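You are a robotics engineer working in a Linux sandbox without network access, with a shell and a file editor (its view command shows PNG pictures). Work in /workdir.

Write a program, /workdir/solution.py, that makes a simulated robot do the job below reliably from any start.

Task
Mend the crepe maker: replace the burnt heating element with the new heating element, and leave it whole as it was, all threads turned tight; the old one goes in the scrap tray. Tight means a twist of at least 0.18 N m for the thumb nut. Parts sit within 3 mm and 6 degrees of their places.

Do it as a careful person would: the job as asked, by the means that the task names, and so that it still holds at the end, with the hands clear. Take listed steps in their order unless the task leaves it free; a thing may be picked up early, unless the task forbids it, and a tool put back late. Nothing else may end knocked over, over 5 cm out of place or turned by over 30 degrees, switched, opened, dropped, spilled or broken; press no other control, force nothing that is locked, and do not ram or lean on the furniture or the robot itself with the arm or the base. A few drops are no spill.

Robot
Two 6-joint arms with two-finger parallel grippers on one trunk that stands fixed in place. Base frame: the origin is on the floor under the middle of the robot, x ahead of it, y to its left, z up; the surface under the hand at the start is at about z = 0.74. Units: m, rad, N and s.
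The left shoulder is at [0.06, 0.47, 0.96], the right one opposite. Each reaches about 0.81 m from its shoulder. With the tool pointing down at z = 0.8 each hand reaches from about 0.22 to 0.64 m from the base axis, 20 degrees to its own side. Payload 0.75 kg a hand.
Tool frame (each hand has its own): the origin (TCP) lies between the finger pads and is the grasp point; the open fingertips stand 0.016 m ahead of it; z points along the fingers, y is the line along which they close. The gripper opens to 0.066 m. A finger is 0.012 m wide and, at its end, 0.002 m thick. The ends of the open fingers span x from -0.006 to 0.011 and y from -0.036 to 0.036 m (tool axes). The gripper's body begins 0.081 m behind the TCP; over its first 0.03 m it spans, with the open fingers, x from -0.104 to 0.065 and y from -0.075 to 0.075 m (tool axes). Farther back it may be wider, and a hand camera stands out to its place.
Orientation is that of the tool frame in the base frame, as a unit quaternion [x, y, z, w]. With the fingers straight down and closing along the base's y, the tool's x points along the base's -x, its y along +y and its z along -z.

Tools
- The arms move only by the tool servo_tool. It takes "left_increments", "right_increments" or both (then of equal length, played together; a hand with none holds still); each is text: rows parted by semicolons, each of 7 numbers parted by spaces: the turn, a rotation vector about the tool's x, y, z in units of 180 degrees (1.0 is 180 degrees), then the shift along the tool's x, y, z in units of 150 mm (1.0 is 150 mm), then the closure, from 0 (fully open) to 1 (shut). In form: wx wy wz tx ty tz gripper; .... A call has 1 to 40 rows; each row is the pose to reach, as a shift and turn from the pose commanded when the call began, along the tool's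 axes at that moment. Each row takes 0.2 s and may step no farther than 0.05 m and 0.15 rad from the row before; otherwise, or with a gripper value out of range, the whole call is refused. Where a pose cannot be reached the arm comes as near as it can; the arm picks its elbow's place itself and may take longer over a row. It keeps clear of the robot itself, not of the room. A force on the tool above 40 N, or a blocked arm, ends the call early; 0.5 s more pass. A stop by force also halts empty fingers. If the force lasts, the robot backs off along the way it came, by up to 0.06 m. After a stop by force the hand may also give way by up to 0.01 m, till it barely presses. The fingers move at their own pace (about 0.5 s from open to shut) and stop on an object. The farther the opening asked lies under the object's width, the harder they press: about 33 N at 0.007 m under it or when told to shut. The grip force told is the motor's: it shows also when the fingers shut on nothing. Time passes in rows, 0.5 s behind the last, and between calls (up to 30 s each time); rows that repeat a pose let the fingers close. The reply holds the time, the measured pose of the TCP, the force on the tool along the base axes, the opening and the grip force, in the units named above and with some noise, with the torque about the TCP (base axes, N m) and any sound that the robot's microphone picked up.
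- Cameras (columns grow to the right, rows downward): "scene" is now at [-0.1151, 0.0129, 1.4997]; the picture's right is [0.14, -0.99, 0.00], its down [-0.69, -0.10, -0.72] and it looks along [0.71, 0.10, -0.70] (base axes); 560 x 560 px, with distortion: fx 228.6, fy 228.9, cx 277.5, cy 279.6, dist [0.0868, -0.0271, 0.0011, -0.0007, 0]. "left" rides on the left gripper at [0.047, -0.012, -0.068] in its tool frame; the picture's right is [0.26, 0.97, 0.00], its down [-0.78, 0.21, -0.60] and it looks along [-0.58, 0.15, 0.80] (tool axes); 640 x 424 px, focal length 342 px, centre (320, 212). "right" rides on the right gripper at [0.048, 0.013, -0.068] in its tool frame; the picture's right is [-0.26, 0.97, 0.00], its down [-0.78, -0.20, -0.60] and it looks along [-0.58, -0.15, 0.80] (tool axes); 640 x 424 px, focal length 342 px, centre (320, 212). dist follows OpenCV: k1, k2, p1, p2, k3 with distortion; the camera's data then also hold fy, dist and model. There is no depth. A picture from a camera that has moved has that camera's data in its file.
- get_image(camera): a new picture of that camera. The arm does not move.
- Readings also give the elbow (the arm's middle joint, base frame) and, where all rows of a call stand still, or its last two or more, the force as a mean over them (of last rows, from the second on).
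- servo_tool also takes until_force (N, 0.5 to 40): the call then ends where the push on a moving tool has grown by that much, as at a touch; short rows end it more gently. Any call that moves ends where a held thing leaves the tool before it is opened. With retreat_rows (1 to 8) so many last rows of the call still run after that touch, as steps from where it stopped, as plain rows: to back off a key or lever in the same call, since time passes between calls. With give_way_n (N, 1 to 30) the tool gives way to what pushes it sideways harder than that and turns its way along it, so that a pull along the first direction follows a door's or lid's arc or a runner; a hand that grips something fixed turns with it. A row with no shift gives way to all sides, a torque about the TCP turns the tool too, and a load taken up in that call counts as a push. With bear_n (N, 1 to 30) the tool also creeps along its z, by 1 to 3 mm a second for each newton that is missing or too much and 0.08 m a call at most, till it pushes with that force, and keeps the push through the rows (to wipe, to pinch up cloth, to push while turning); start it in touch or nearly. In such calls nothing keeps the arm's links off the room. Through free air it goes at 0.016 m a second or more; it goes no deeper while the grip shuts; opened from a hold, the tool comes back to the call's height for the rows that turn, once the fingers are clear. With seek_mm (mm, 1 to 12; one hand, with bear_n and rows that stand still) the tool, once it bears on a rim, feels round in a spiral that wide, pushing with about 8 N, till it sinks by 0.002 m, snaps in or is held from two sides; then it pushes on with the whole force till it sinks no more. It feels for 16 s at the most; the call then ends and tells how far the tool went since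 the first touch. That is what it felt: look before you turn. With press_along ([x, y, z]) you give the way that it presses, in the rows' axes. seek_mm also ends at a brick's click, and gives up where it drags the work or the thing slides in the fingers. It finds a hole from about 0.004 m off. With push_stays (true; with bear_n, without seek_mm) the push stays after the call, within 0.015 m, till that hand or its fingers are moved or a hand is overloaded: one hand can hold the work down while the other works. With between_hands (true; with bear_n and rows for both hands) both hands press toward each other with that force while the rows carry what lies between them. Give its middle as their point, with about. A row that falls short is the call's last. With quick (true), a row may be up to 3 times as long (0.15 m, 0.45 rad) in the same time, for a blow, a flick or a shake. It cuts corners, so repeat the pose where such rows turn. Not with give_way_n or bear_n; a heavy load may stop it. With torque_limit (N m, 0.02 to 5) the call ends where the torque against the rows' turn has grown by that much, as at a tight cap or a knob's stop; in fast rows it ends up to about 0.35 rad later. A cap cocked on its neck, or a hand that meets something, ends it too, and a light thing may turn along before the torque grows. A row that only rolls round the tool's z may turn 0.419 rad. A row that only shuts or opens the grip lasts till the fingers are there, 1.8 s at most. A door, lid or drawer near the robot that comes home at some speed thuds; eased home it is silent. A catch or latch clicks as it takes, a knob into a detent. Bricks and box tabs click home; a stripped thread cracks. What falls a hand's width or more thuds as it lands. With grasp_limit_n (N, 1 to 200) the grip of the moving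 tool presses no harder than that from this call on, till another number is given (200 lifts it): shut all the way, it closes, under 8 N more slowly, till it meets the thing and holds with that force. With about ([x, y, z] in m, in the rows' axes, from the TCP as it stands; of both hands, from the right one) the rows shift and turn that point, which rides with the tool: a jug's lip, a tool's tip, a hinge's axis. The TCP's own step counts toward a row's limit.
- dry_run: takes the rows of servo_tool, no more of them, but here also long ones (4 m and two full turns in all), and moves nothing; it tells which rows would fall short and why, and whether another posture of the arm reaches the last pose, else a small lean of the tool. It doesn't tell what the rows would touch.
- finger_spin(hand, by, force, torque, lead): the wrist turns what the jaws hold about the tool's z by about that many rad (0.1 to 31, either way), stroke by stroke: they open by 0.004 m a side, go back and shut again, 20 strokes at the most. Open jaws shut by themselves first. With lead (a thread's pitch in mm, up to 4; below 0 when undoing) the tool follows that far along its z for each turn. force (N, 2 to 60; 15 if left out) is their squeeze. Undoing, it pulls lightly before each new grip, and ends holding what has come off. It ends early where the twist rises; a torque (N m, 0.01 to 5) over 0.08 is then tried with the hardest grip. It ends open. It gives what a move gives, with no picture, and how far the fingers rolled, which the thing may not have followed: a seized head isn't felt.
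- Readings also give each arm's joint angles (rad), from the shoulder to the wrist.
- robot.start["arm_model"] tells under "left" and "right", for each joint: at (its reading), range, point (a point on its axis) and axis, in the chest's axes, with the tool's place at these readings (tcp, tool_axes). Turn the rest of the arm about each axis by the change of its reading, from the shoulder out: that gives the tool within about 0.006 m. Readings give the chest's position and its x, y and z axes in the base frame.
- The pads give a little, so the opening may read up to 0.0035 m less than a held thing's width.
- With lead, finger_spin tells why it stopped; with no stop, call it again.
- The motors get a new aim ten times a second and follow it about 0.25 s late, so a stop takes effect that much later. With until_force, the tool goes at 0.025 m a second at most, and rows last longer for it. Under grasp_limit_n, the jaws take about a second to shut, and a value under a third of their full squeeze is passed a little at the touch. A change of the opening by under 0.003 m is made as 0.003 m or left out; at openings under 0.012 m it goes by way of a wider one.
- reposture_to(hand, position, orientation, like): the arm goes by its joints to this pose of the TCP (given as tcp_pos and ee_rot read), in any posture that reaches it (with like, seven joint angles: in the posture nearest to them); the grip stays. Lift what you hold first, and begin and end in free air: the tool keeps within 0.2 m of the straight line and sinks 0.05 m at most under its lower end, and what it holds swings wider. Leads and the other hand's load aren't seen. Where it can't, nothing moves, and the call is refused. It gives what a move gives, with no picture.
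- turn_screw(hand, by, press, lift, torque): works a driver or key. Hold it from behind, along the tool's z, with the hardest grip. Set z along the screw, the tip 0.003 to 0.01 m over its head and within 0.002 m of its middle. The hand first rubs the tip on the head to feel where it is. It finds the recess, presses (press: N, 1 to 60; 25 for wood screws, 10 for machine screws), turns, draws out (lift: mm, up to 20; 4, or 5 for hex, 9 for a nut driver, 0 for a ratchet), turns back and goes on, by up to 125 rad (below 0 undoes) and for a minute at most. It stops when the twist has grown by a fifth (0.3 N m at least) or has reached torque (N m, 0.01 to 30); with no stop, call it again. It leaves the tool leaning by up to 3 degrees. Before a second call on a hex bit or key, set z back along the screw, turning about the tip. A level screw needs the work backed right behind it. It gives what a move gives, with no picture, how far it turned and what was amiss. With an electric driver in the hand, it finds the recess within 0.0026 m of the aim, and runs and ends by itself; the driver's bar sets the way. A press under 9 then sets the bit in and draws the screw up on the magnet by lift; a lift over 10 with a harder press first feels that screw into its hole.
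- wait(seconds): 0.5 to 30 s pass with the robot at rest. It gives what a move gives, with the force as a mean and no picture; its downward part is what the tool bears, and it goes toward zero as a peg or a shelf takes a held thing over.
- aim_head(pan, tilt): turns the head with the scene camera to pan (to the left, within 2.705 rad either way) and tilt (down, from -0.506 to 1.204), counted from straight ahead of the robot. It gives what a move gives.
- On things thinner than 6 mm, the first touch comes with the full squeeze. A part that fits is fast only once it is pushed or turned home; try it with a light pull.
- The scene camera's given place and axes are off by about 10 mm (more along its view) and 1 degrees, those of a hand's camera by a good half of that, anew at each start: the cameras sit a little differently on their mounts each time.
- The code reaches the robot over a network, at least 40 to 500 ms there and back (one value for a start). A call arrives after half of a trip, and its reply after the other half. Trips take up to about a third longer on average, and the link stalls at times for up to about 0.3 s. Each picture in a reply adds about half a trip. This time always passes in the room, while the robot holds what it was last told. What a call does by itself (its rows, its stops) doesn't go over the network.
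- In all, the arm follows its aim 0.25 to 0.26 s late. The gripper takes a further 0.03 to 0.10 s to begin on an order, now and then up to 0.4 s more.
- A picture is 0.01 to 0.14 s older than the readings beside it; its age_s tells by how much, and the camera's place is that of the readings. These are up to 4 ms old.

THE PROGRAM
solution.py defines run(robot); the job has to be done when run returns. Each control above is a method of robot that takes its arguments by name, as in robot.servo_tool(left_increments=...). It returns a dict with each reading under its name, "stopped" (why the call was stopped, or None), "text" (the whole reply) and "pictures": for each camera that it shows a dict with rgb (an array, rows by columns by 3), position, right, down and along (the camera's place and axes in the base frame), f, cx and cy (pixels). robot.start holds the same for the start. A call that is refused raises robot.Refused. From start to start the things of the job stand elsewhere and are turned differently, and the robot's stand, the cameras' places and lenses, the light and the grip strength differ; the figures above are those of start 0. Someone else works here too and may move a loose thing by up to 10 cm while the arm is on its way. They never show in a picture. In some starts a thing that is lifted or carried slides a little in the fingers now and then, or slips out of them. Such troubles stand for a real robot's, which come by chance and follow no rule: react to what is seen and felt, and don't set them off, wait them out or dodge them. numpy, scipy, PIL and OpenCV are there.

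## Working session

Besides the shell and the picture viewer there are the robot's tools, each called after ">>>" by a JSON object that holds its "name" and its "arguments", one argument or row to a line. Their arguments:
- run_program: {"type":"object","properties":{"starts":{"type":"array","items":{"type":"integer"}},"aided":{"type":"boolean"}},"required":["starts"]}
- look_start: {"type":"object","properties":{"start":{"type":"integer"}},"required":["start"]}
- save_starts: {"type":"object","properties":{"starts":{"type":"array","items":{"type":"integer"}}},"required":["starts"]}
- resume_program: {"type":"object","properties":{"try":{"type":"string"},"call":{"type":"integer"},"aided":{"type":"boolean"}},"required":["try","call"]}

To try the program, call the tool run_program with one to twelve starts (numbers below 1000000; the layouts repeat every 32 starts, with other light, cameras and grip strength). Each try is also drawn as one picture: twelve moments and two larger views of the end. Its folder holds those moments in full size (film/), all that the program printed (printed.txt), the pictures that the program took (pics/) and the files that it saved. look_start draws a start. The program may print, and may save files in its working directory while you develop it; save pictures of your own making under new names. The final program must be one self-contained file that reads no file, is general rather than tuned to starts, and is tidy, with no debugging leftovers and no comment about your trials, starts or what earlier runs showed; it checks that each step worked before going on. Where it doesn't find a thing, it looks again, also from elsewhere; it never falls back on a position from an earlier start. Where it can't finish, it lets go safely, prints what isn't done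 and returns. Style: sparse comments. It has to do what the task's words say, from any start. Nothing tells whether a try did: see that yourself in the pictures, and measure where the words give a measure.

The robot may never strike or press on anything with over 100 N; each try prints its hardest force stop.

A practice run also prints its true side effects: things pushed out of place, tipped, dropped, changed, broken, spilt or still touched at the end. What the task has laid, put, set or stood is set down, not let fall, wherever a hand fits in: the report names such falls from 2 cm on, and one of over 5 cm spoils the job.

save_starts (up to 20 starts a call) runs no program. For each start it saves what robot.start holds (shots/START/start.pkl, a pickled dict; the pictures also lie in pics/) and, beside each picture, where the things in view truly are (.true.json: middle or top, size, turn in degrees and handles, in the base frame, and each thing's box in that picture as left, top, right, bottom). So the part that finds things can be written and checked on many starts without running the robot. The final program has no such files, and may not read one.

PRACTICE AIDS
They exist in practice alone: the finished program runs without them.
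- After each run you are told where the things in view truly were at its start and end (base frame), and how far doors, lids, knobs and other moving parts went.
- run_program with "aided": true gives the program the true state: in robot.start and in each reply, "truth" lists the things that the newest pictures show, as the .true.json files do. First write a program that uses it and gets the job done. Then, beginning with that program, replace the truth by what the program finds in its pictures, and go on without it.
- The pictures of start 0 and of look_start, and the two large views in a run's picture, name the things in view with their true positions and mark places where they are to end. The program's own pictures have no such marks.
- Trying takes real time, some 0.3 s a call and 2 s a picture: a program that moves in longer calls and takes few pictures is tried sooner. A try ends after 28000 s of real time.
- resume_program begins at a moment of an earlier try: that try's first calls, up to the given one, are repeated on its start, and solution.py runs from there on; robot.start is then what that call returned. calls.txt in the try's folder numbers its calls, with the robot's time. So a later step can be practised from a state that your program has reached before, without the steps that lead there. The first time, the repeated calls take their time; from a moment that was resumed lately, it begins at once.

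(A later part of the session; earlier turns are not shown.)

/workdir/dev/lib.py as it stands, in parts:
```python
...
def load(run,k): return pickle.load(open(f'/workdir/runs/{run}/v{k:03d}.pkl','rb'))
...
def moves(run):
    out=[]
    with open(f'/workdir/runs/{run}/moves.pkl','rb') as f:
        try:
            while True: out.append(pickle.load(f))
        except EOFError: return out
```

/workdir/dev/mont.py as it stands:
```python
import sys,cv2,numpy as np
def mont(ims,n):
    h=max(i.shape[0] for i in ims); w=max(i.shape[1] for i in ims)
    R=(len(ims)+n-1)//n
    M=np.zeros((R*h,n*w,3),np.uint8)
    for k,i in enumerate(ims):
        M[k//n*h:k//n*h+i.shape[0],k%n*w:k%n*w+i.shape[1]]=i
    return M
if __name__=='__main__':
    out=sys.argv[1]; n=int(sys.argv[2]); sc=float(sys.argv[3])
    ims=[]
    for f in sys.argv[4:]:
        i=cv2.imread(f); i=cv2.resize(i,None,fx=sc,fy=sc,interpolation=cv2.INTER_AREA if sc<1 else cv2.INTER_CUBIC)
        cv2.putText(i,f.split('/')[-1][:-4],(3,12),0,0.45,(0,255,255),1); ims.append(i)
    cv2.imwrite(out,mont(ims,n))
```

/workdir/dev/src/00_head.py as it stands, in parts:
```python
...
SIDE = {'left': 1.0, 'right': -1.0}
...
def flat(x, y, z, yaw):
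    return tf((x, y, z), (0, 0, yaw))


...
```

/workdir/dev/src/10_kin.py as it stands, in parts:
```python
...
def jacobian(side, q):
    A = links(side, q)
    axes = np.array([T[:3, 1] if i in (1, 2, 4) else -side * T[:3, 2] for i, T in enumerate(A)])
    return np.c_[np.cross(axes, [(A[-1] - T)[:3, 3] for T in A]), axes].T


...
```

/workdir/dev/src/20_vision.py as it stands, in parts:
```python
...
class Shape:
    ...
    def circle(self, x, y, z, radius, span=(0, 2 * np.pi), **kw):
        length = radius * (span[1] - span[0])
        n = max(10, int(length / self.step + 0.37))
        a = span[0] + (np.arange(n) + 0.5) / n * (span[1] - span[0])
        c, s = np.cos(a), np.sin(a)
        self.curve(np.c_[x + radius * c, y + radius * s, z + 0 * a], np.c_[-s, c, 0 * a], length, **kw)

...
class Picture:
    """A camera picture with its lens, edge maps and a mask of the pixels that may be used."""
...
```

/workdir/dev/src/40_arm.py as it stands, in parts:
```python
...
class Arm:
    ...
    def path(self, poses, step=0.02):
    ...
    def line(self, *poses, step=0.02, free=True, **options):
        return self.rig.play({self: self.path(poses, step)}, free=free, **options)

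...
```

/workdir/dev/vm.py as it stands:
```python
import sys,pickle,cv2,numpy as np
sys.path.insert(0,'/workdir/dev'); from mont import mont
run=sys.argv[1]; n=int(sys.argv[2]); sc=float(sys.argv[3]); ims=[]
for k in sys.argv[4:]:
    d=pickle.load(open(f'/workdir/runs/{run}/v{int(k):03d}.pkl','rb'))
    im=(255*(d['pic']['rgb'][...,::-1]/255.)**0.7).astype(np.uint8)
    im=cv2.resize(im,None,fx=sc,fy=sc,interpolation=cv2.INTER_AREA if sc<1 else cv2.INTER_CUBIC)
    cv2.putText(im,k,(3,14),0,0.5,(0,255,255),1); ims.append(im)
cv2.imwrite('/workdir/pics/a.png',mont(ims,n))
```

View /workdir/pics/a.png

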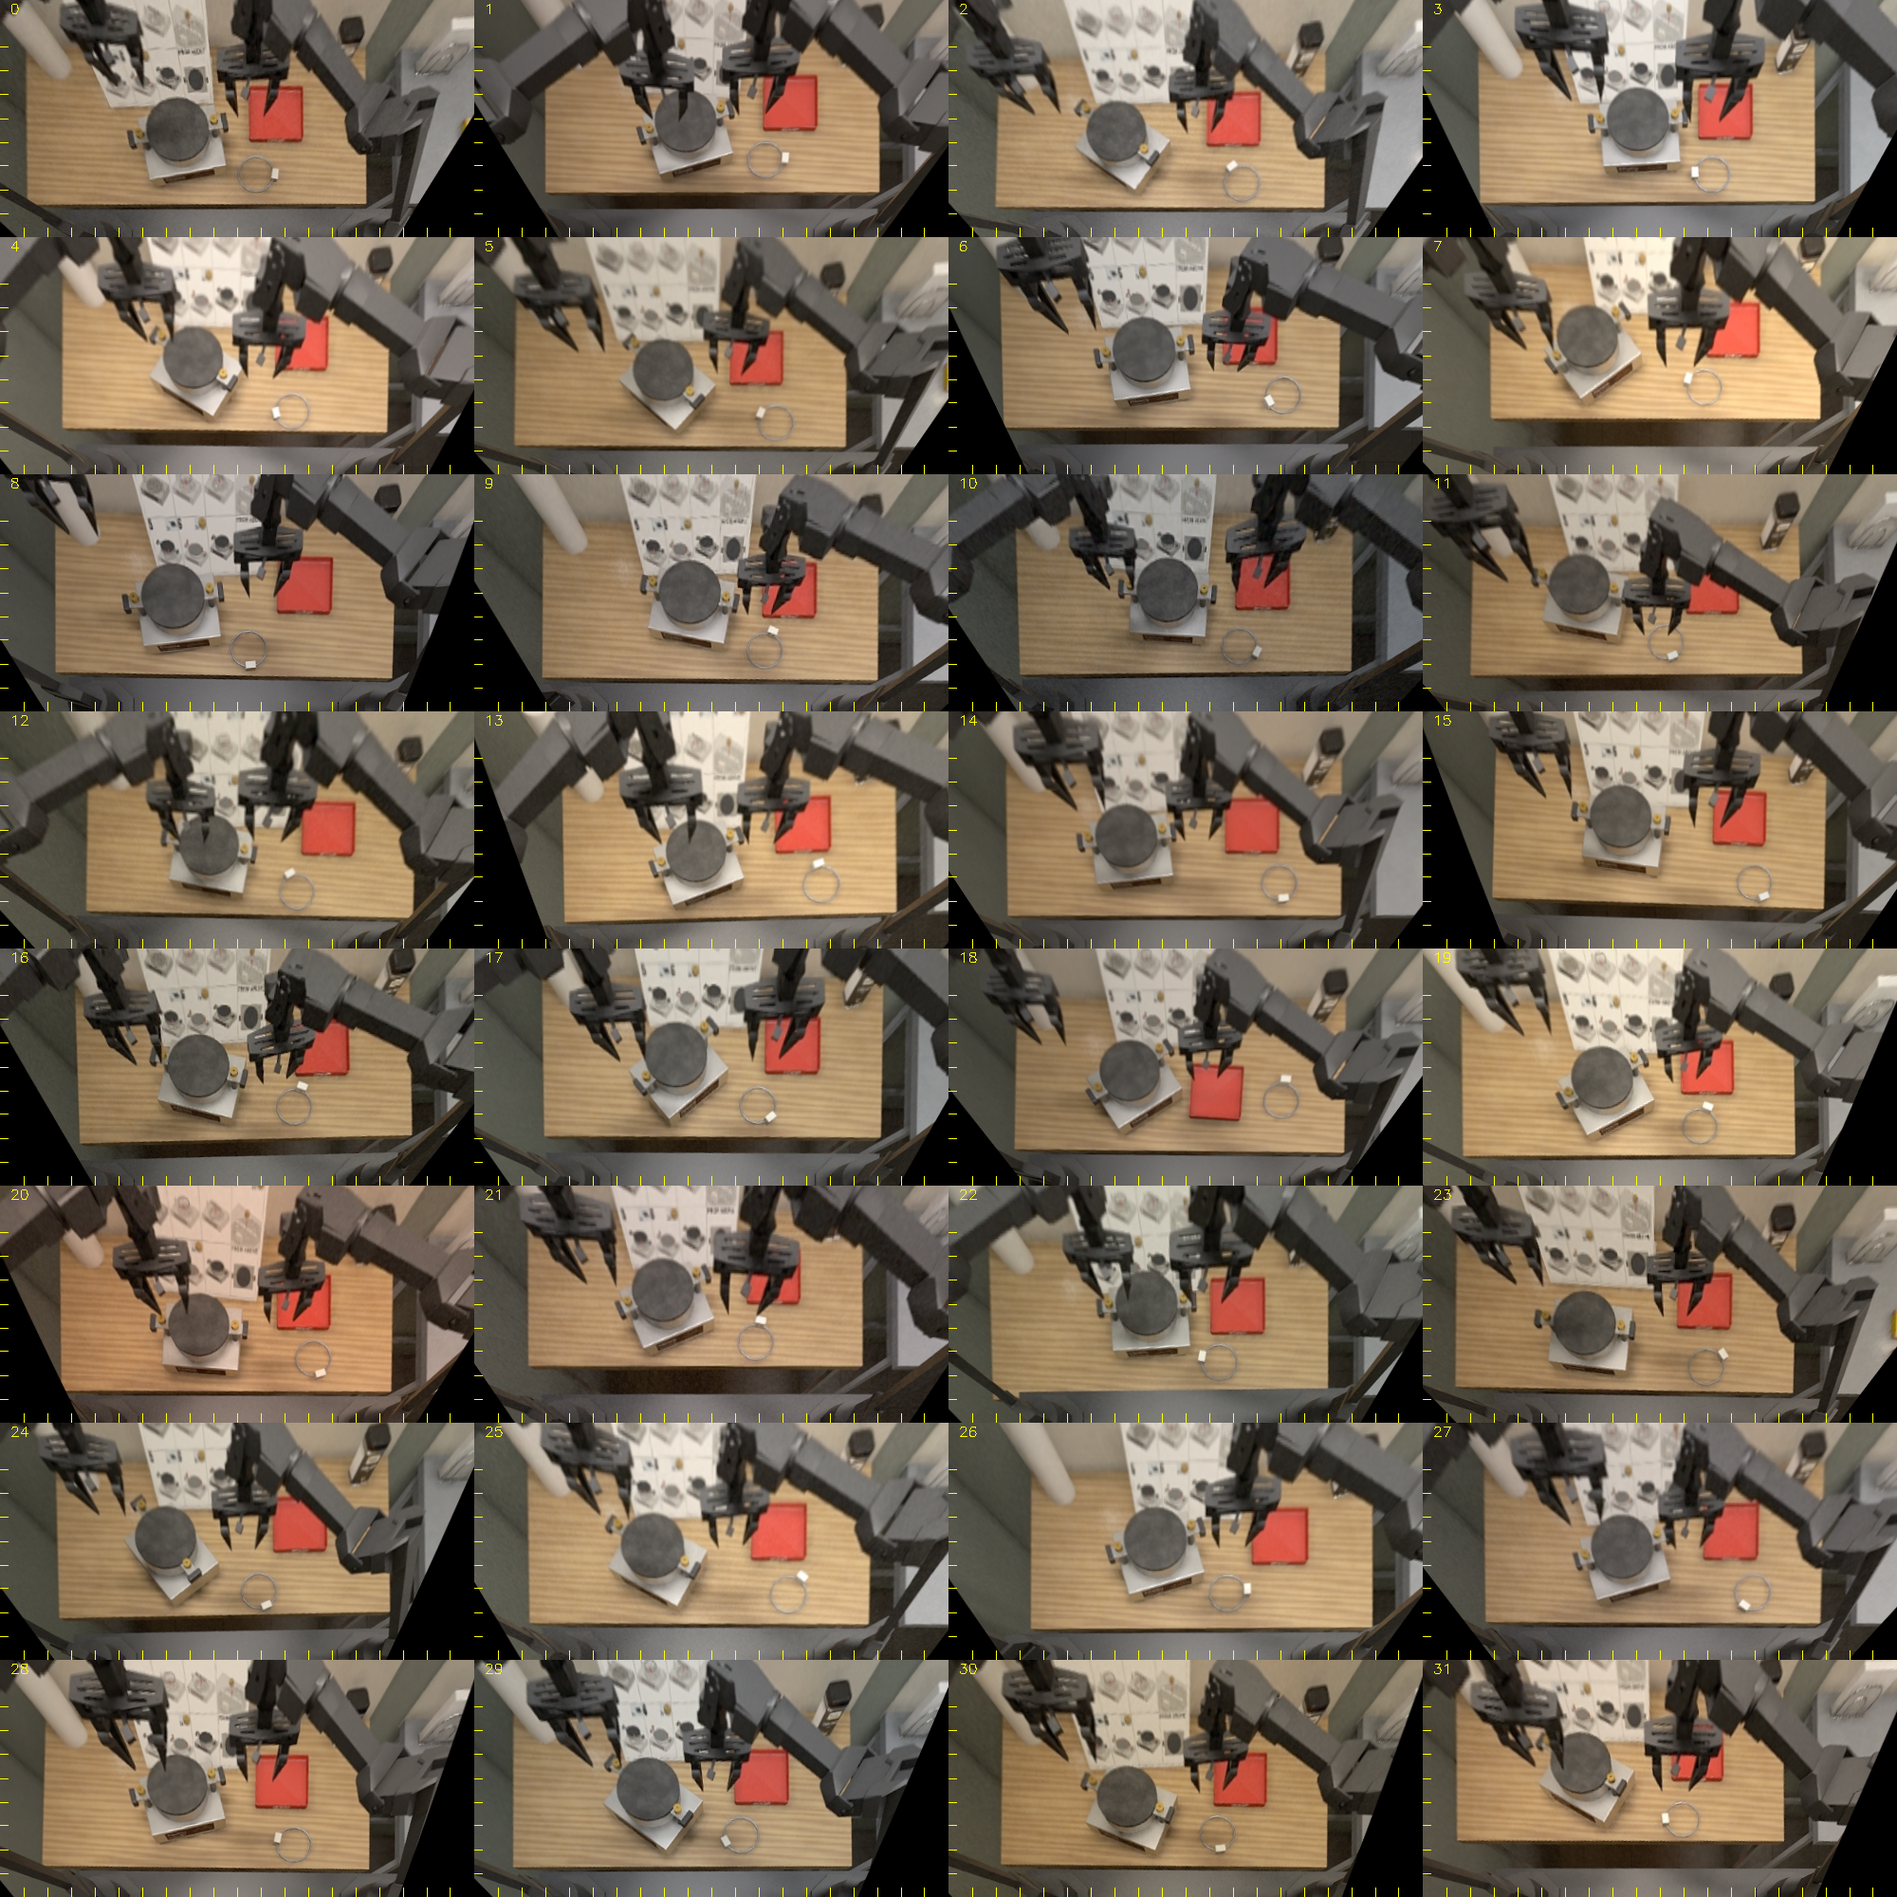

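```bash
cd /workdir/runs; grep -v "pic " 011_start8/log.txt | tail -62 | cut -c1-250; grep -n "#" 011_start14/log.txt | tail -3 | cut -c1-200
```

```text
#92 155.4 servo_ left=1 L[441.6 370.8 882.3] F[0.8, -0.8, -0.6] T[0.04, -0.11, -0.07] op 26.6/33   rt785
#93 159.4 servo_ left=15 L[441.7 371.  882.8] F[1.6, 0.3, -2.6] T[-0.03, -0.05, -0.03] op 39.6/0   rt798
nut 0.99 158 [ 0.9 -0.1 29. ] z 113.9
#95 161.0 servo_ left=1 L[441.9 371.1 881.9] F[2.3, -1.0, 1.4] T[0.07, 0.03, 0.05] op 39.6/0   rt803
e [-1.3  0.1  2. ]
#96 162.2 servo_ left=1 L[441.6 370.7 881.5] F[-1.5, 0.6, 0.5] T[0.1, -0.16, 0.11] op 26.9/33   rt809
#97 166.7 servo_ left=15 torque_limit=0.25 L[441.8 370.4 880.7] F[-5.6, 0.4, -0.6] T[0.14, 0.02, 0.12] op 26.9/33   rt842
3 True q6 -2.84 [0.14, 0.02, 0.12] [-5.6, 0.4, -0.6] [[0.429, 0.357, 0.862, 147.0, 0]]
#98 167.6 servo_ left=1 L[441.8 370.4 880.7] F[-2.3, 0.1, -4.2] T[0.05, -0.12, 0.08] op 26.9/33   rt850
#99 171.8 servo_ left=15 L[442.7 370.1 881.6] F[2.4, -0.1, -0.4] T[0.0, 0.05, -0.09] op 39.8/0   rt863
nut 0.99 160 [-0.3 -0.4 28.8] z 112.8
#101 173.5 servo_ left=1 L[440.8 371.1 880.2] F[-0.5, 0.2, 1.6] T[-0.05, -0.07, 0.0] op 39.8/0   rt869
e [ 0.1 -0.4  1.3]
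#102 174.7 servo_ left=1 L[440.6 371.2 880. ] F[-2.2, 0.3, 1.0] T[-0.05, -0.09, -0.03] op 26.9/33   rt876
#103 178.4 servo_ left=15 torque_limit=0.25 L[440.8 370.3 879.3] F[-0.5, 0.3, 2.8] T[0.12, -0.05, 0.16] op 26.9/33   rt905
4 True q6 -2.83 [0.12, -0.05, 0.16] [-0.5, 0.3, 2.8] [[0.429, 0.357, 0.861, -179.0, 0]]
#104 179.3 servo_ left=1 L[440.7 370.4 879.5] F[-0.4, -0.1, -1.4] T[0.05, -0.1, -0.13] op 26.9/33   rt913
#105 183.5 servo_ left=15 L[440.6 369.8 879.8] F[0.2, -1.0, -1.3] T[0.0, -0.05, -0.09] op 40.1/0   rt927
nut 0.99 158 [ 1.7 -1.3 28.1] z 111.7
#107 185.1 servo_ left=1 L[442.2 370.4 879.6] F[4.5, -2.0, 0.0] T[-0.03, 0.06, 0.12] op 40.1/0   rt932
e [-1.6 -0.1  1.9]
#108 186.2 servo_ left=1 L[442.2 370.5 879.3] F[3.8, -2.5, 3.1] T[0.14, 0.08, 0.06] op 26.9/33   rt938
#109 190.4 servo_ left=15 torque_limit=0.25 L[442.  370.7 878.5] F[-2.2, -1.0, 0.5] T[0.19, 0.1, 0.11] op 26.9/33   rt973
5 True q6 -2.83 [0.19, 0.1, 0.11] [-2.2, -1.0, 0.5] [[0.429, 0.357, 0.86, -145.0, 0]]
#110 191.3 servo_ left=1 L[442.  370.7 878.4] F[4.2, -1.0, 0.2] T[0.14, 0.11, -0.11] op 26.9/33   rt982
#111 195.3 servo_ left=15 L[442.5 370.3 878.4] F[1.0, -0.1, -0.8] T[-0.04, -0.03, -0.09] op 39.8/0   rt993
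nut 0.99 158 [ 0.  -0.2 27.6] z 110.8
#113 196.9 servo_ left=1 L[440.1 370.6 877.3] F[3.3, -1.7, -0.6] T[0.03, -0.09, 0.07] op 39.8/0   rt998
e [ 0.4 -1.2  0.5]
#114 198.0 servo_ left=1 L[440.1 371.7 876.6] F[4.5, -2.9, 1.9] T[0.25, 0.02, 0.06] op 26.6/33   rt1006
#115 201.7 servo_ left=15 torque_limit=0.25 L[440.2 370.6 876. ] F[-3.9, 0.5, 3.0] T[0.04, -0.08, 0.13] op 26.4/33   rt1038
6 True q6 -2.84 [0.04, -0.08, 0.13] [-3.9, 0.5, 3.0] [[0.429, 0.357, 0.859, -111.0, 0]]
#116 202.7 servo_ left=1 L[440.2 370.7 876. ] F[3.6, -0.7, 0.9] T[0.08, 0.0, -0.13] op 26.4/33   rt1048
#117 206.6 servo_ left=15 L[440.6 370.8 876. ] F[1.5, 0.3, -1.1] T[-0.04, -0.06, -0.04] op 40.3/0   rt1060
nut 0.97 156 [ 2.2 -0.6 25.8] z 110.3
e [ 0.2 -0.6 -0.2]
#119 208.5 servo_ left=1 L[440.7 371.  876.2] F[2.6, 0.0, -0.2] T[0.0, 0.14, -0.03] op 26.4/33   rt1069
#120 212.2 servo_ left=15 torque_limit=0.25 L[442.7 370.8 875.6] F[-2.9, 0.1, 0.3] T[0.05, 0.02, 0.5] op 26.4/32   rt1096
7 True q6 -2.81 [0.05, 0.02, 0.5] [-2.9, 0.1, 0.3] [[0.429, 0.357, 0.859, -74.0, 0]]
#121 213.1 servo_ left=1 L[442.8 370.8 875.5] F[3.2, -0.1, 1.1] T[-0.12, 0.15, -0.18] op 26.4/33   rt1103
#122 217.0 servo_ left=15 L[443.3 370.8 875.6] F[2.0, 0.2, -1.0] T[0.01, 0.01, -0.07] op 40.3/0   rt1117
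nut 0.93 151 [-0.4  0.9 25.8] z 109.8
#124 218.6 servo_ left=1 L[440.7 371.2 875.3] F[6.9, -2.0, -1.4] T[0.01, 0.04, 0.11] op 40.3/0   rt1122
e [ 0.3  0.1 -0.6]
#125 219.8 servo_ left=1 L[440.  371.5 875.3] F[5.5, -1.8, 0.1] T[-0.11, 0.24, 0.15] op 26.9/33   rt1126
#126 222.4 servo_ left=15 torque_limit=0.25 L[429.1 357.3 876.4] F[-2.7, 2.1, 0.3] T[0.0, -0.06, -0.14] op 0.0/24 stopped in row 8 (left hand): the held thing left the tool; the commanded pose is now the measured one stopped in row 8 (left hand): the
8 False q6 0.34 [0.0, -0.06, -0.14] [-2.7, 2.1, 0.3] [[0.429, 0.357, 0.858, 54.0, 0]]
STATE d call 126
q6 0.340 [0.0, -0.06, -0.14] [[0.451, 0.229, 0.801, -80.0, 0], [0.429, 0.357, 0.858, 53.0, 0]]
#128 223.9 servo_ left=2 L[429.2 357.4 876.3] F[1.4, 0.0, 2.4] T[-0.05, 0.13, 0.1] op 0.0/24   rt1155
q6 0.330 [-0.05, 0.13, 0.1] [[0.451, 0.229, 0.801, -80.0, 0], [0.429, 0.357, 0.858, 53.0, 0]]
#130 225.3 servo_ left=2 L[429.  357.3 876.4] F[-3.2, 0.8, 0.6] T[0.02, -0.08, 0.1] op 0.0/24   rt1166
q6 0.313 [0.02, -0.08, 0.1] [[0.451, 0.229, 0.801, -80.0, 0], [0.429, 0.357, 0.858, 53.0, 0]]
#132 226.8 servo_ left=2 L[429.1 357.3 876.4] F[2.2, -0.3, 1.8] T[0.01, 0.15, 0.11] op 0.0/24   rt1177
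q6 0.296 [0.01, 0.15, 0.11] [[0.451, 0.229, 0.801, -80.0, 0], [0.429, 0.357, 0.858, 53.0, 0]]
#134 228.3 servo_ left=2 L[429.  357.3 876.4] F[-3.0, 0.5, 1.0] T[0.01, -0.04, 0.04] op 0.0/24   rt1187
q6 0.277 [0.01, -0.04, 0.04] [[0.451, 0.229, 0.801, -80.0, 0], [0.429, 0.357, 0.858, 53.0, 0]]
#136 229.9 servo_ left=2 L[429.2 357.4 876.3] F[0.1, -0.4, 4.1] T[-0.01, 0.12, 0.13] op 0.0/24   rt1198
#137 230.8 servo_ left=1 L[429.2 357.3 876.3] F[-2.4, 0.9, 1.4] T[0.02, -0.07, -0.05] op 0.0/24   rt1204
#138 231.9 servo_ left=1 L[426.2 342.3 877.9] F[-1.9, -5.2, 2.5] T[-0.01, -0.05, -0.05] op 44.2/0   rt1211
#139 233.1 servo_ left=2 L[430.  355.3 904.7] F[0.4, -0.2, -3.6] T[-0.08, -0.09, -0.1] op 44.9/0   rt1217
[[0.451, 0.229, 0.801, -80.0, 0], [0.429, 0.357, 0.858, 53.0, 0], [0.473, 0.101, 0.858, -80.0, 0]]
257:#186 pic 53 left
258:#187 382.0 servo_ left=14 L[397.  270.6 912.2] F[-4.2, 2.6, -0.5] T[-0.07, -0.03, 0.12] op 65.8/0   rt1563
259:#188 pic 54 left
```

```bash
cd /workdir/dev; cat fric.py | head -40; cat > z.py <<'E'
from lib import *
ims=[]
for run,k,c in (('011_start14',53,(70,270,190,370)),('011_start14',51,(310,280,430,380)),('011_start14',52,(190,230,310,330)),('011_start14',54,(240,80,400,260))):
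    p=Picture(load(run,k)['pic']); im=p.rgb[c[1]:c[3],c[0]:c[2],::-1]; ims.append(cv2.resize(im,None,fx=480/im.shape[1],fy=480/im.shape[1],interpolation=cv2.INTER_CUBIC))
cv2.imwrite('/workdir/pics/a.png',mont(ims,4))
E
python3 z.py
```

```text
import sys; sys.path.insert(0,'/workdir/dev')
from base1 import *
from scipy.optimize import least_squares
def parse(t): return [np.array(r.split(),float) for r in t.split(';')]
def sim(L,h,x,q00,mode):
    C=fk(h,q00+x[:6]); q=q00.copy(); d=x[6:12]; out=[];Q=[]
    Tm=fk(h,q00)
    for l in L:
        t=l['kw'].get(h+'_increments')
        r=l['r']
        if t:
            rows=parse(t)
            for row in rows:
                D=tf(row[3:6]*.15,row[:3]*np.pi)
                if mode==0: T=C@D
                else:
                    A=C.copy();A[:3,:3]=Tm[:3,:3]; T=A@D@inv(A)@C
                qc=ik(h,T)
                if qc is None: continue
                q=np.clip(q,qc-d+x[12:18],qc+d+x[12:18])
            C=T
        Tm=tf(r[h+'_tcp_pos'],Rot.from_quat(r[h+'_ee_rot']).as_rotvec())
        qm=np.delete(r[h+'_joint angles'],2)
        out.append(qm-q);Q.append((qm,qc,r[h+'_force'],r[h+'_wrist_torque']));q=qm.copy()
    return np.array(out),Q
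for s in (0,2,8):
  L=pickle.load(open(f'/workdir/runs/006_start{s}/log.pkl','rb'))
  st=pickle.load(open(f'/workdir/shots/{s}/start.pkl','rb'))
  for h in SIDE:
    q00=np.delete(st[h+'_joint angles'],2)
    for mode in (0,1):
        f=lambda x:np.r_[sim(L,h,np.r_[x,np.zeros(6)],q00,mode)[0].ravel()]
        R=least_squares(f,np.r_[np.zeros(6),np.ones(6)*.005],x_scale=1e-3,diff_step=None,max_nfev=8)
        o,Q=sim(L,h,np.r_[R.x,np.zeros(6)],q00,mode)
        print(s,h,mode,(R.x*1e3).round(1),(o.std(0)*1e3).round(1))
        if s==0 and h=='left' and mode==0:
            for qm,qc,F,Tq in Q[5:40]:
                J=jac(h,qm);A=frames(h,qm)
                Jw=np.array([np.cross(J[3:,i],A[4][:3,3]-A[i][:3,3]) for i in range(3)])
                print(np.round((qm-qc)*1e3).astype(int),(Jw@F).round(2),(J[:3,:3].T@F).round(2),(J[3:,3:].T@Tq).round(2))
```

View /workdir/pics/a.png

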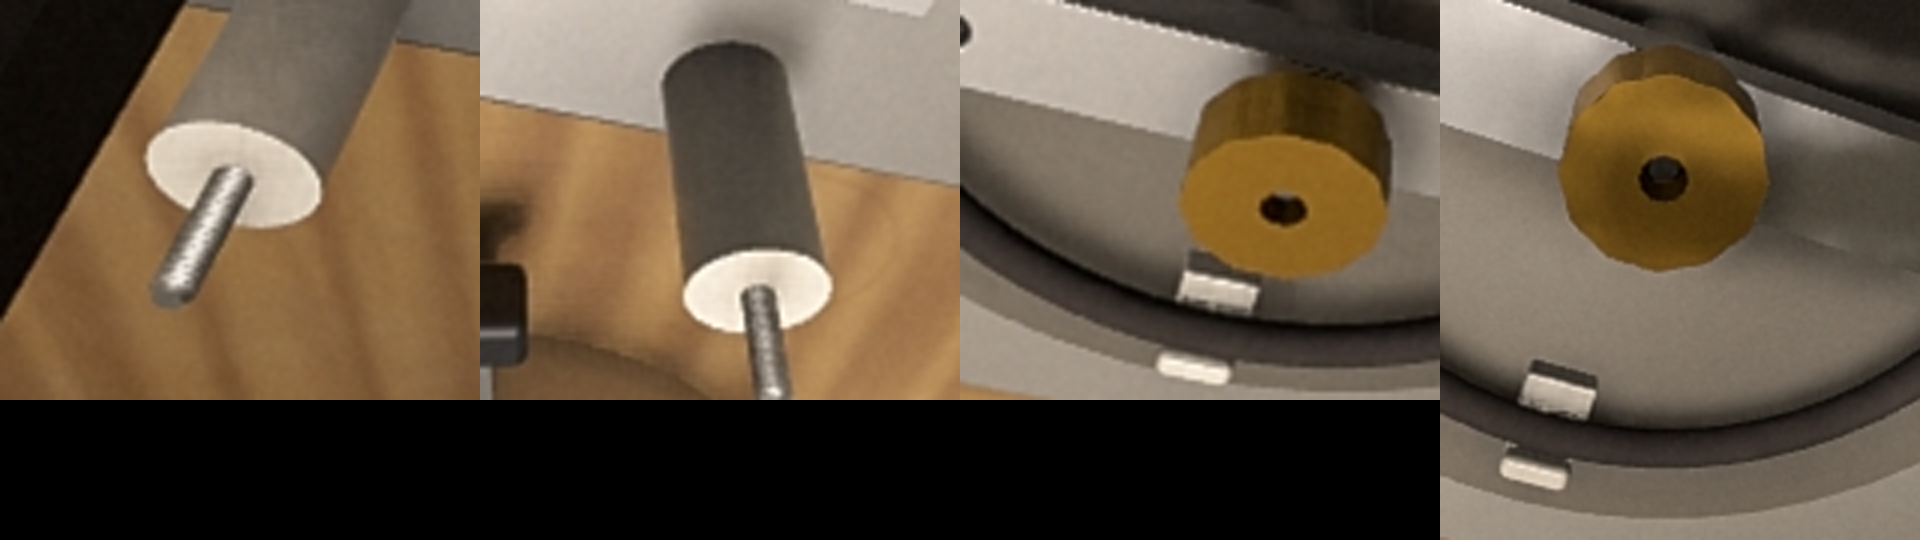

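```bash
cd /workdir/runs; grep "^#126\|^#120" 011_start8/log.txt; grep -il "sound\|crack\|thud\|click" */log.txt */printed.txt; grep -i "sound\|crack\|thud\|click" */log.txt | cut -c1-330 | head; cat 011_start8/printed.txt | cut -c1-200 | head -40; tail -5 011_start8/calls.txt
```

```text
#120 212.2 servo_ left=15 torque_limit=0.25 L[442.7 370.8 875.6] F[-2.9, 0.1, 0.3] T[0.05, 0.02, 0.5] op 26.4/32   rt1096
#126 222.4 servo_ left=15 torque_limit=0.25 L[429.1 357.3 876.4] F[-2.7, 2.1, 0.3] T[0.0, -0.06, -0.14] op 0.0/24 stopped in row 8 (left hand): the held thing left the tool; the commanded pose is now the measured one stopped in row 8 (left hand): the held thing left the tool; the commanded pose is now the measured one rt1144
True True
6 rise 4.2 Fz -4.7 [[0.454, 0.227, 0.801, -82.0, 0], [0.436, 0.355, 0.863, 73.0, 0]] rt468
off True
STATE b call 54
(0, 0) [-130.5   -0.1  114.6] [-0.9, 1.1, 7.3] [[0.435, 0.356, 0.864, 42.0, 0]]
(1.5, 0) [-128.2    6.9  115.9] [2.0, -0.4, 9.7] [[0.439, 0.355, 0.866, 44.0, 1]]
(0, 3) [-130.2    2.5  122. ] [-1.7, -0.8, 14.4] [[0.433, 0.357, 0.872, 46.0, 7]]
(-4.5, 0) [-126.3   -0.8  122.4] [-0.3, -2.6, 16.0] [[0.429, 0.353, 0.872, 44.0, 8]]
(0, 0) [-129.9    0.5  116.2] [-0.2, -0.9, 6.5] [[0.429, 0.357, 0.865, 45.0, 7]]
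STATE c call 79
0 True q6 -2.83 [-0.06, -0.01, 0.13] [-4.0, 1.6, 0.5] [[0.429, 0.357, 0.865, 45.0, 7]]
1 True q6 -2.84 [-0.03, -0.02, 0.19] [-2.6, 0.5, -0.1] [[0.429, 0.357, 0.864, 81.0, 0]]
2 True q6 -2.83 [0.21, 0.1, 0.11] [-2.2, 0.3, -0.7] [[0.429, 0.357, 0.863, 113.0, 0]]
3 True q6 -2.84 [0.14, 0.02, 0.12] [-5.6, 0.4, -0.6] [[0.429, 0.357, 0.862, 147.0, 0]]
4 True q6 -2.83 [0.12, -0.05, 0.16] [-0.5, 0.3, 2.8] [[0.429, 0.357, 0.861, -179.0, 0]]
5 True q6 -2.83 [0.19, 0.1, 0.11] [-2.2, -1.0, 0.5] [[0.429, 0.357, 0.86, -145.0, 0]]
6 True q6 -2.84 [0.04, -0.08, 0.13] [-3.9, 0.5, 3.0] [[0.429, 0.357, 0.859, -111.0, 0]]
7 True q6 -2.81 [0.05, 0.02, 0.5] [-2.9, 0.1, 0.3] [[0.429, 0.357, 0.859, -74.0, 0]]
8 False q6 0.34 [0.0, -0.06, -0.14] [-2.7, 2.1, 0.3] [[0.429, 0.357, 0.858, 54.0, 0]]
STATE d call 126
q6 0.340 [0.0, -0.06, -0.14] [[0.451, 0.229, 0.801, -80.0, 0], [0.429, 0.357, 0.858, 53.0, 0]]
q6 0.330 [-0.05, 0.13, 0.1] [[0.451, 0.229, 0.801, -80.0, 0], [0.429, 0.357, 0.858, 53.0, 0]]
q6 0.313 [0.02, -0.08, 0.1] [[0.451, 0.229, 0.801, -80.0, 0], [0.429, 0.357, 0.858, 53.0, 0]]
q6 0.296 [0.01, 0.15, 0.11] [[0.451, 0.229, 0.801, -80.0, 0], [0.429, 0.357, 0.858, 53.0, 0]]
q6 0.277 [0.01, -0.04, 0.04] [[0.451, 0.229, 0.801, -80.0, 0], [0.429, 0.357, 0.858, 53.0, 0]]
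[[0.451, 0.229, 0.801, -80.0, 0], [0.429, 0.357, 0.858, 53.0, 0], [0.473, 0.101, 0.858, -80.0, 0]]
136 229.9 s servo_tool
137 230.8 s servo_tool
138 231.9 s servo_tool
139 233.1 s servo_tool
140 233.3 s get_image
```

```bash
cd /workdir/dev; cat ../runs/*/log.txt | grep "^#" | sed 's/.*op [0-9.\/]* *//; s/rt[0-9]*$//' | grep -v "^#" | sed 's/[0-9][0-9.]*/N/g' | sort | uniq -c | sort -rn | head -20 | cut -c1-300; grep -n "STATE\|pic 3[5-9]\|pic 4[0-5]" ../runs/011_start14/log.txt; python3 vm.py 011_start14 3 0.9 36 39 41 38 40 42
```

```text
    956 
      4 fingers rolled: -N | strokes: N
      2 stopped in row N (left hand): the held thing left the tool; the commanded pose is now the measured one stopped in row N (left hand): the held thing left the tool; the commanded pose is now the measured one 
48:STATE a call 35
192:STATE b call 137
200:#143 pic 35 right
206:#147 pic 36 left
209:#149 pic 37 left
212:#151 pic 38 left
216:STATE p call 152
219:#155 pic 39 left
220:#156 pic 40 right
224:#158 pic 41 left
225:#159 pic 42 right
234:#165 pic 43 left
235:#166 pic 44 right
237:STATE c call 166
240:#169 pic 45 left
261:STATE d call 188
```

View /workdir/pics/a.png

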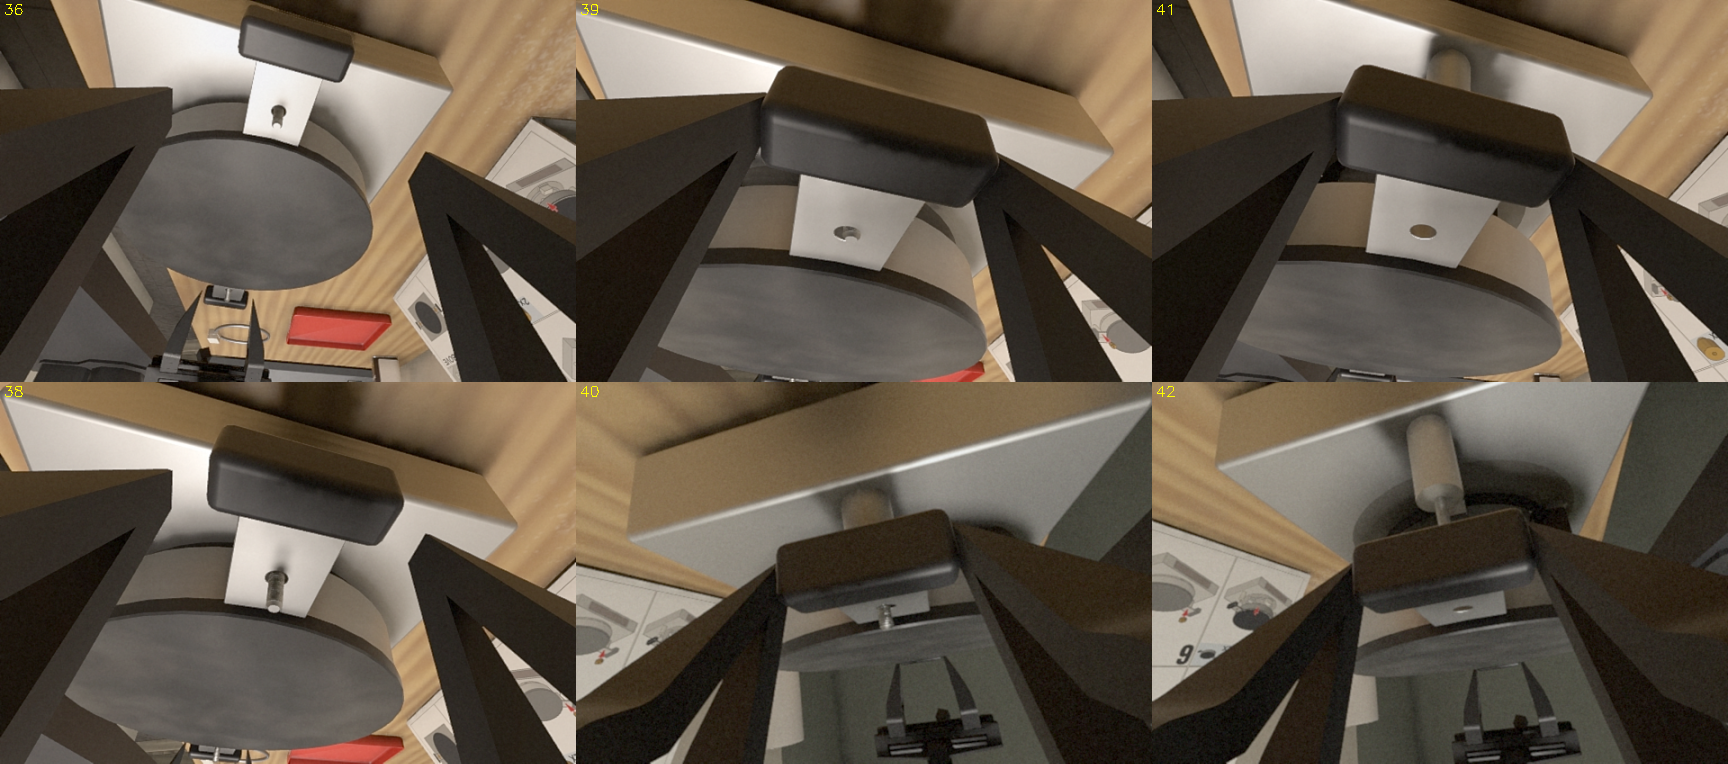

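```bash
cd /workdir/dev; cat > stiff.py <<'E'
from lib import *
for h in SIDE:
  A=[];B=[]
  for run in glob.glob('/workdir/runs/011_*'):
    M=[m for m in moves(os.path.basename(run)) if m['arm']==h]
    for a,b in zip(M,M[1:]):
        if not(a['ok'] and b['ok']): continue
        s=SIDE[h]; tau=lambda m:jacobian(s,m['q']).T@np.r_[m['F'],m['T']]
        if b['op']>0.06: continue
        A.append((b['cmd'][-1]-b['q'])-(b['aim0']-b['q0'])); B.append(tau(b)-tau(a))
  A=np.array(A);B=np.array(B);ok=np.isfinite(A).all(1);A=A[ok];B=B[ok]
  print(h,len(A))
  for j in range(6):
    k=-(A[:,j]@B[:,j])/(A[:,j]@A[:,j]); print(j,'k %.1f'%k,'res Nm %.2f'%(B[:,j]+k*A[:,j]).std(),'max',np.abs(A[:,j]).max().round(3),'corr %.2f'%np.corrcoef(A[:,j],B[:,j])[0,1])
E
python3 stiff.py
```

```text
left 650
0 k 71.3 res Nm 0.40 max 0.056 corr -0.86
1 k 90.8 res Nm 1.47 max 0.048 corr -0.59
2 k 180.9 res Nm 1.55 max 0.046 corr -0.77
3 k 23.6 res Nm 0.28 max 0.039 corr -0.49
4 k 104.7 res Nm 1.28 max 0.045 corr -0.59
5 k 9.3 res Nm 0.11 max 0.038 corr -0.74
right 26
0 k 63.4 res Nm 0.54 max 0.01 corr -0.50
1 k 172.6 res Nm 1.07 max 0.04 corr -0.93
2 k 138.1 res Nm 1.04 max 0.026 corr -0.77
3 k 2.0 res Nm 0.22 max 0.03 corr -0.18
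4 k 95.7 res Nm 0.74 max 0.019 corr -0.76
5 k 7.5 res Nm 0.17 max 0.032 corr -0.42
```

```bash
cd /workdir/dev; cat > stiff.py <<'E'
from lib import *
import matplotlib; matplotlib.use('Agg'); import matplotlib.pyplot as plt
fig,ax=plt.subplots(2,3,figsize=(15,8))
for h in SIDE:
  A=[];B=[]
  for run in glob.glob('/workdir/runs/011_*'):
    M=[m for m in moves(os.path.basename(run)) if m['arm']==h]
    for b in M:
        if not b['ok']: continue
        s=SIDE[h]; tau=lambda m:jacobian(s,m['q']).T@np.r_[m['F'],m['T']]
        A.append(b['cmd'][-1]-b['q']); B.append(-tau(b))
  A=np.array(A);B=np.array(B)
  for j in range(6): ax.flat[j].plot(A[:,j]*1e3,B[:,j],'.',ms=4); ax.flat[j].grid(True); ax.flat[j].set_title(j)
plt.tight_layout(); plt.savefig('/workdir/pics/a.png',dpi=80)
E
python3 stiff.py
```

```text
Traceback (most recent call last):
  File "/workdir/dev/stiff.py", line 2, in <module>
    import matplotlib; matplotlib.use('Agg'); import matplotlib.pyplot as plt
    ^^^^^^^^^^^^^^^^^
ModuleNotFoundError: No module named 'matplotlib'
```

View /workdir/pics/a.png

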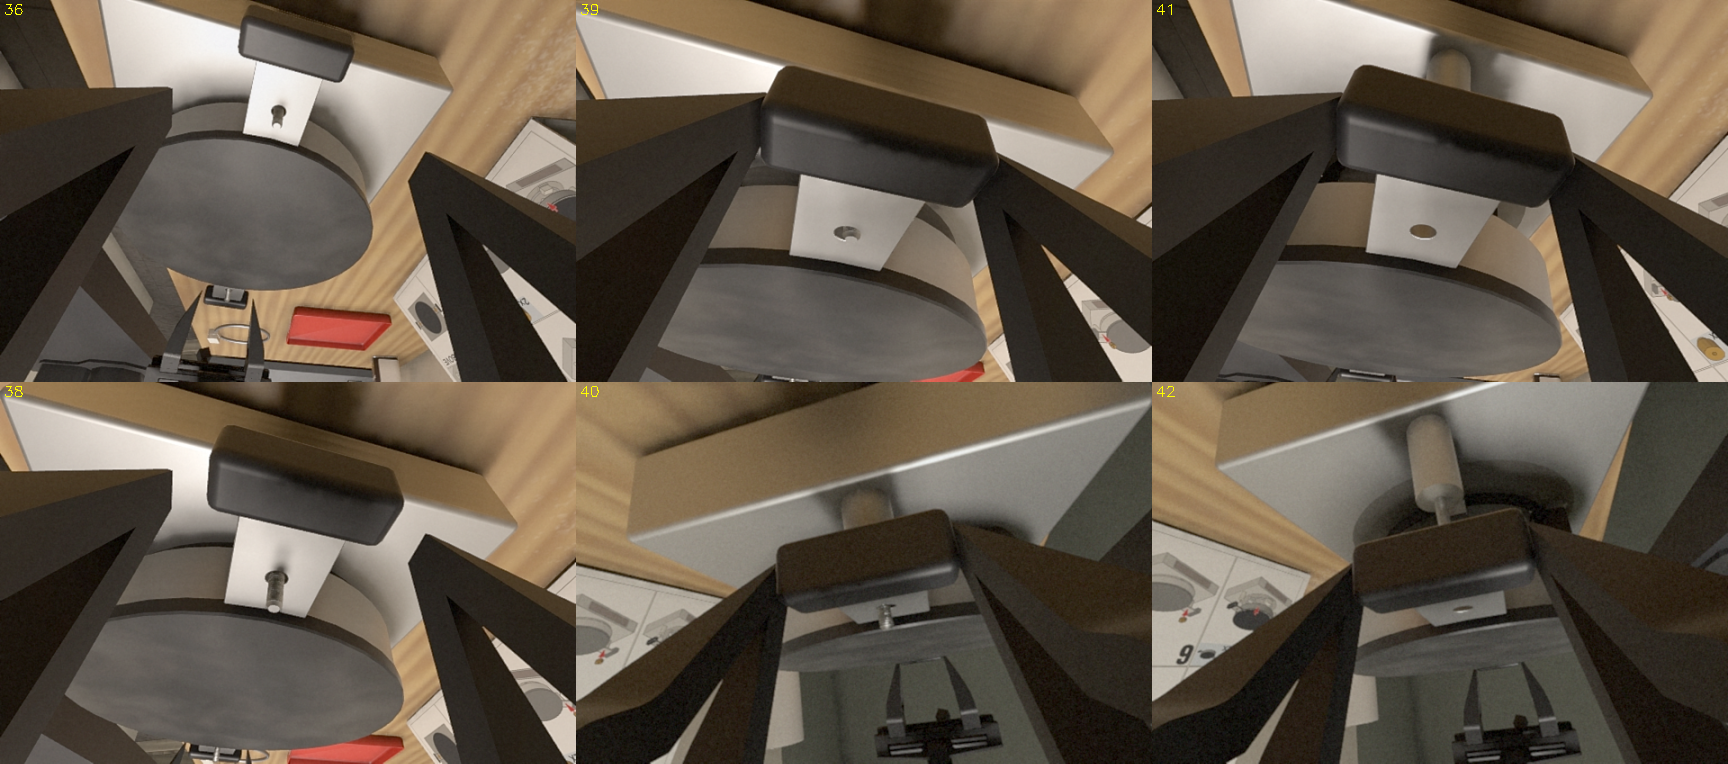

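```bash
cd /workdir/dev; cat >> lib.py <<'E'
def plot(series,title='',size=(460,300)):
    im=np.full((size[1],size[0],3),255,np.uint8); al=np.vstack([np.c_[x,y] for x,y in series]); lo,hi=np.nanmin(al,0),np.nanmax(al,0)+1e-9
    P=lambda x,y:(int(10+(x-lo[0])/(hi[0]-lo[0])*(size[0]-20)),int(size[1]-10-(y-lo[1])/(hi[1]-lo[1])*(size[1]-30)))
    cv2.line(im,P(lo[0],0),P(hi[0],0),(200,200,200));cv2.line(im,P(0,lo[1]),P(0,hi[1]),(200,200,200))
    for (x,y),c in zip(series,((200,0,0),(0,0,220),(0,150,0),(0,150,200))):
        for a,b in zip(x,y):
            if np.isfinite(a+b): cv2.circle(im,P(a,b),2,c,-1)
    cv2.putText(im,'%s x %.3g..%.3g y %.3g..%.3g'%(title,lo[0],hi[0],lo[1],hi[1]),(3,14),0,.45,(0,0,0)); return im
E
cat > stiff.py <<'E'
from lib import *
D={}
for h in SIDE:
  A=[];B=[]
  for run in glob.glob('/workdir/runs/011_*'):
    for b in moves(os.path.basename(run)):
        if not b['ok'] or b['arm']!=h: continue
        A.append(b['cmd'][-1]-b['q']); B.append(-jacobian(SIDE[h],b['q']).T@np.r_[b['F'],b['T']])
  D[h]=np.array(A),np.array(B)
cv2.imwrite('/workdir/pics/a.png',mont([plot([(A[:,j]*1e3,B[:,j]) for A,B in D.values()],str(j)) for j in range(6)],3))
E
python3 stiff.py
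```

```text
(no output)
```

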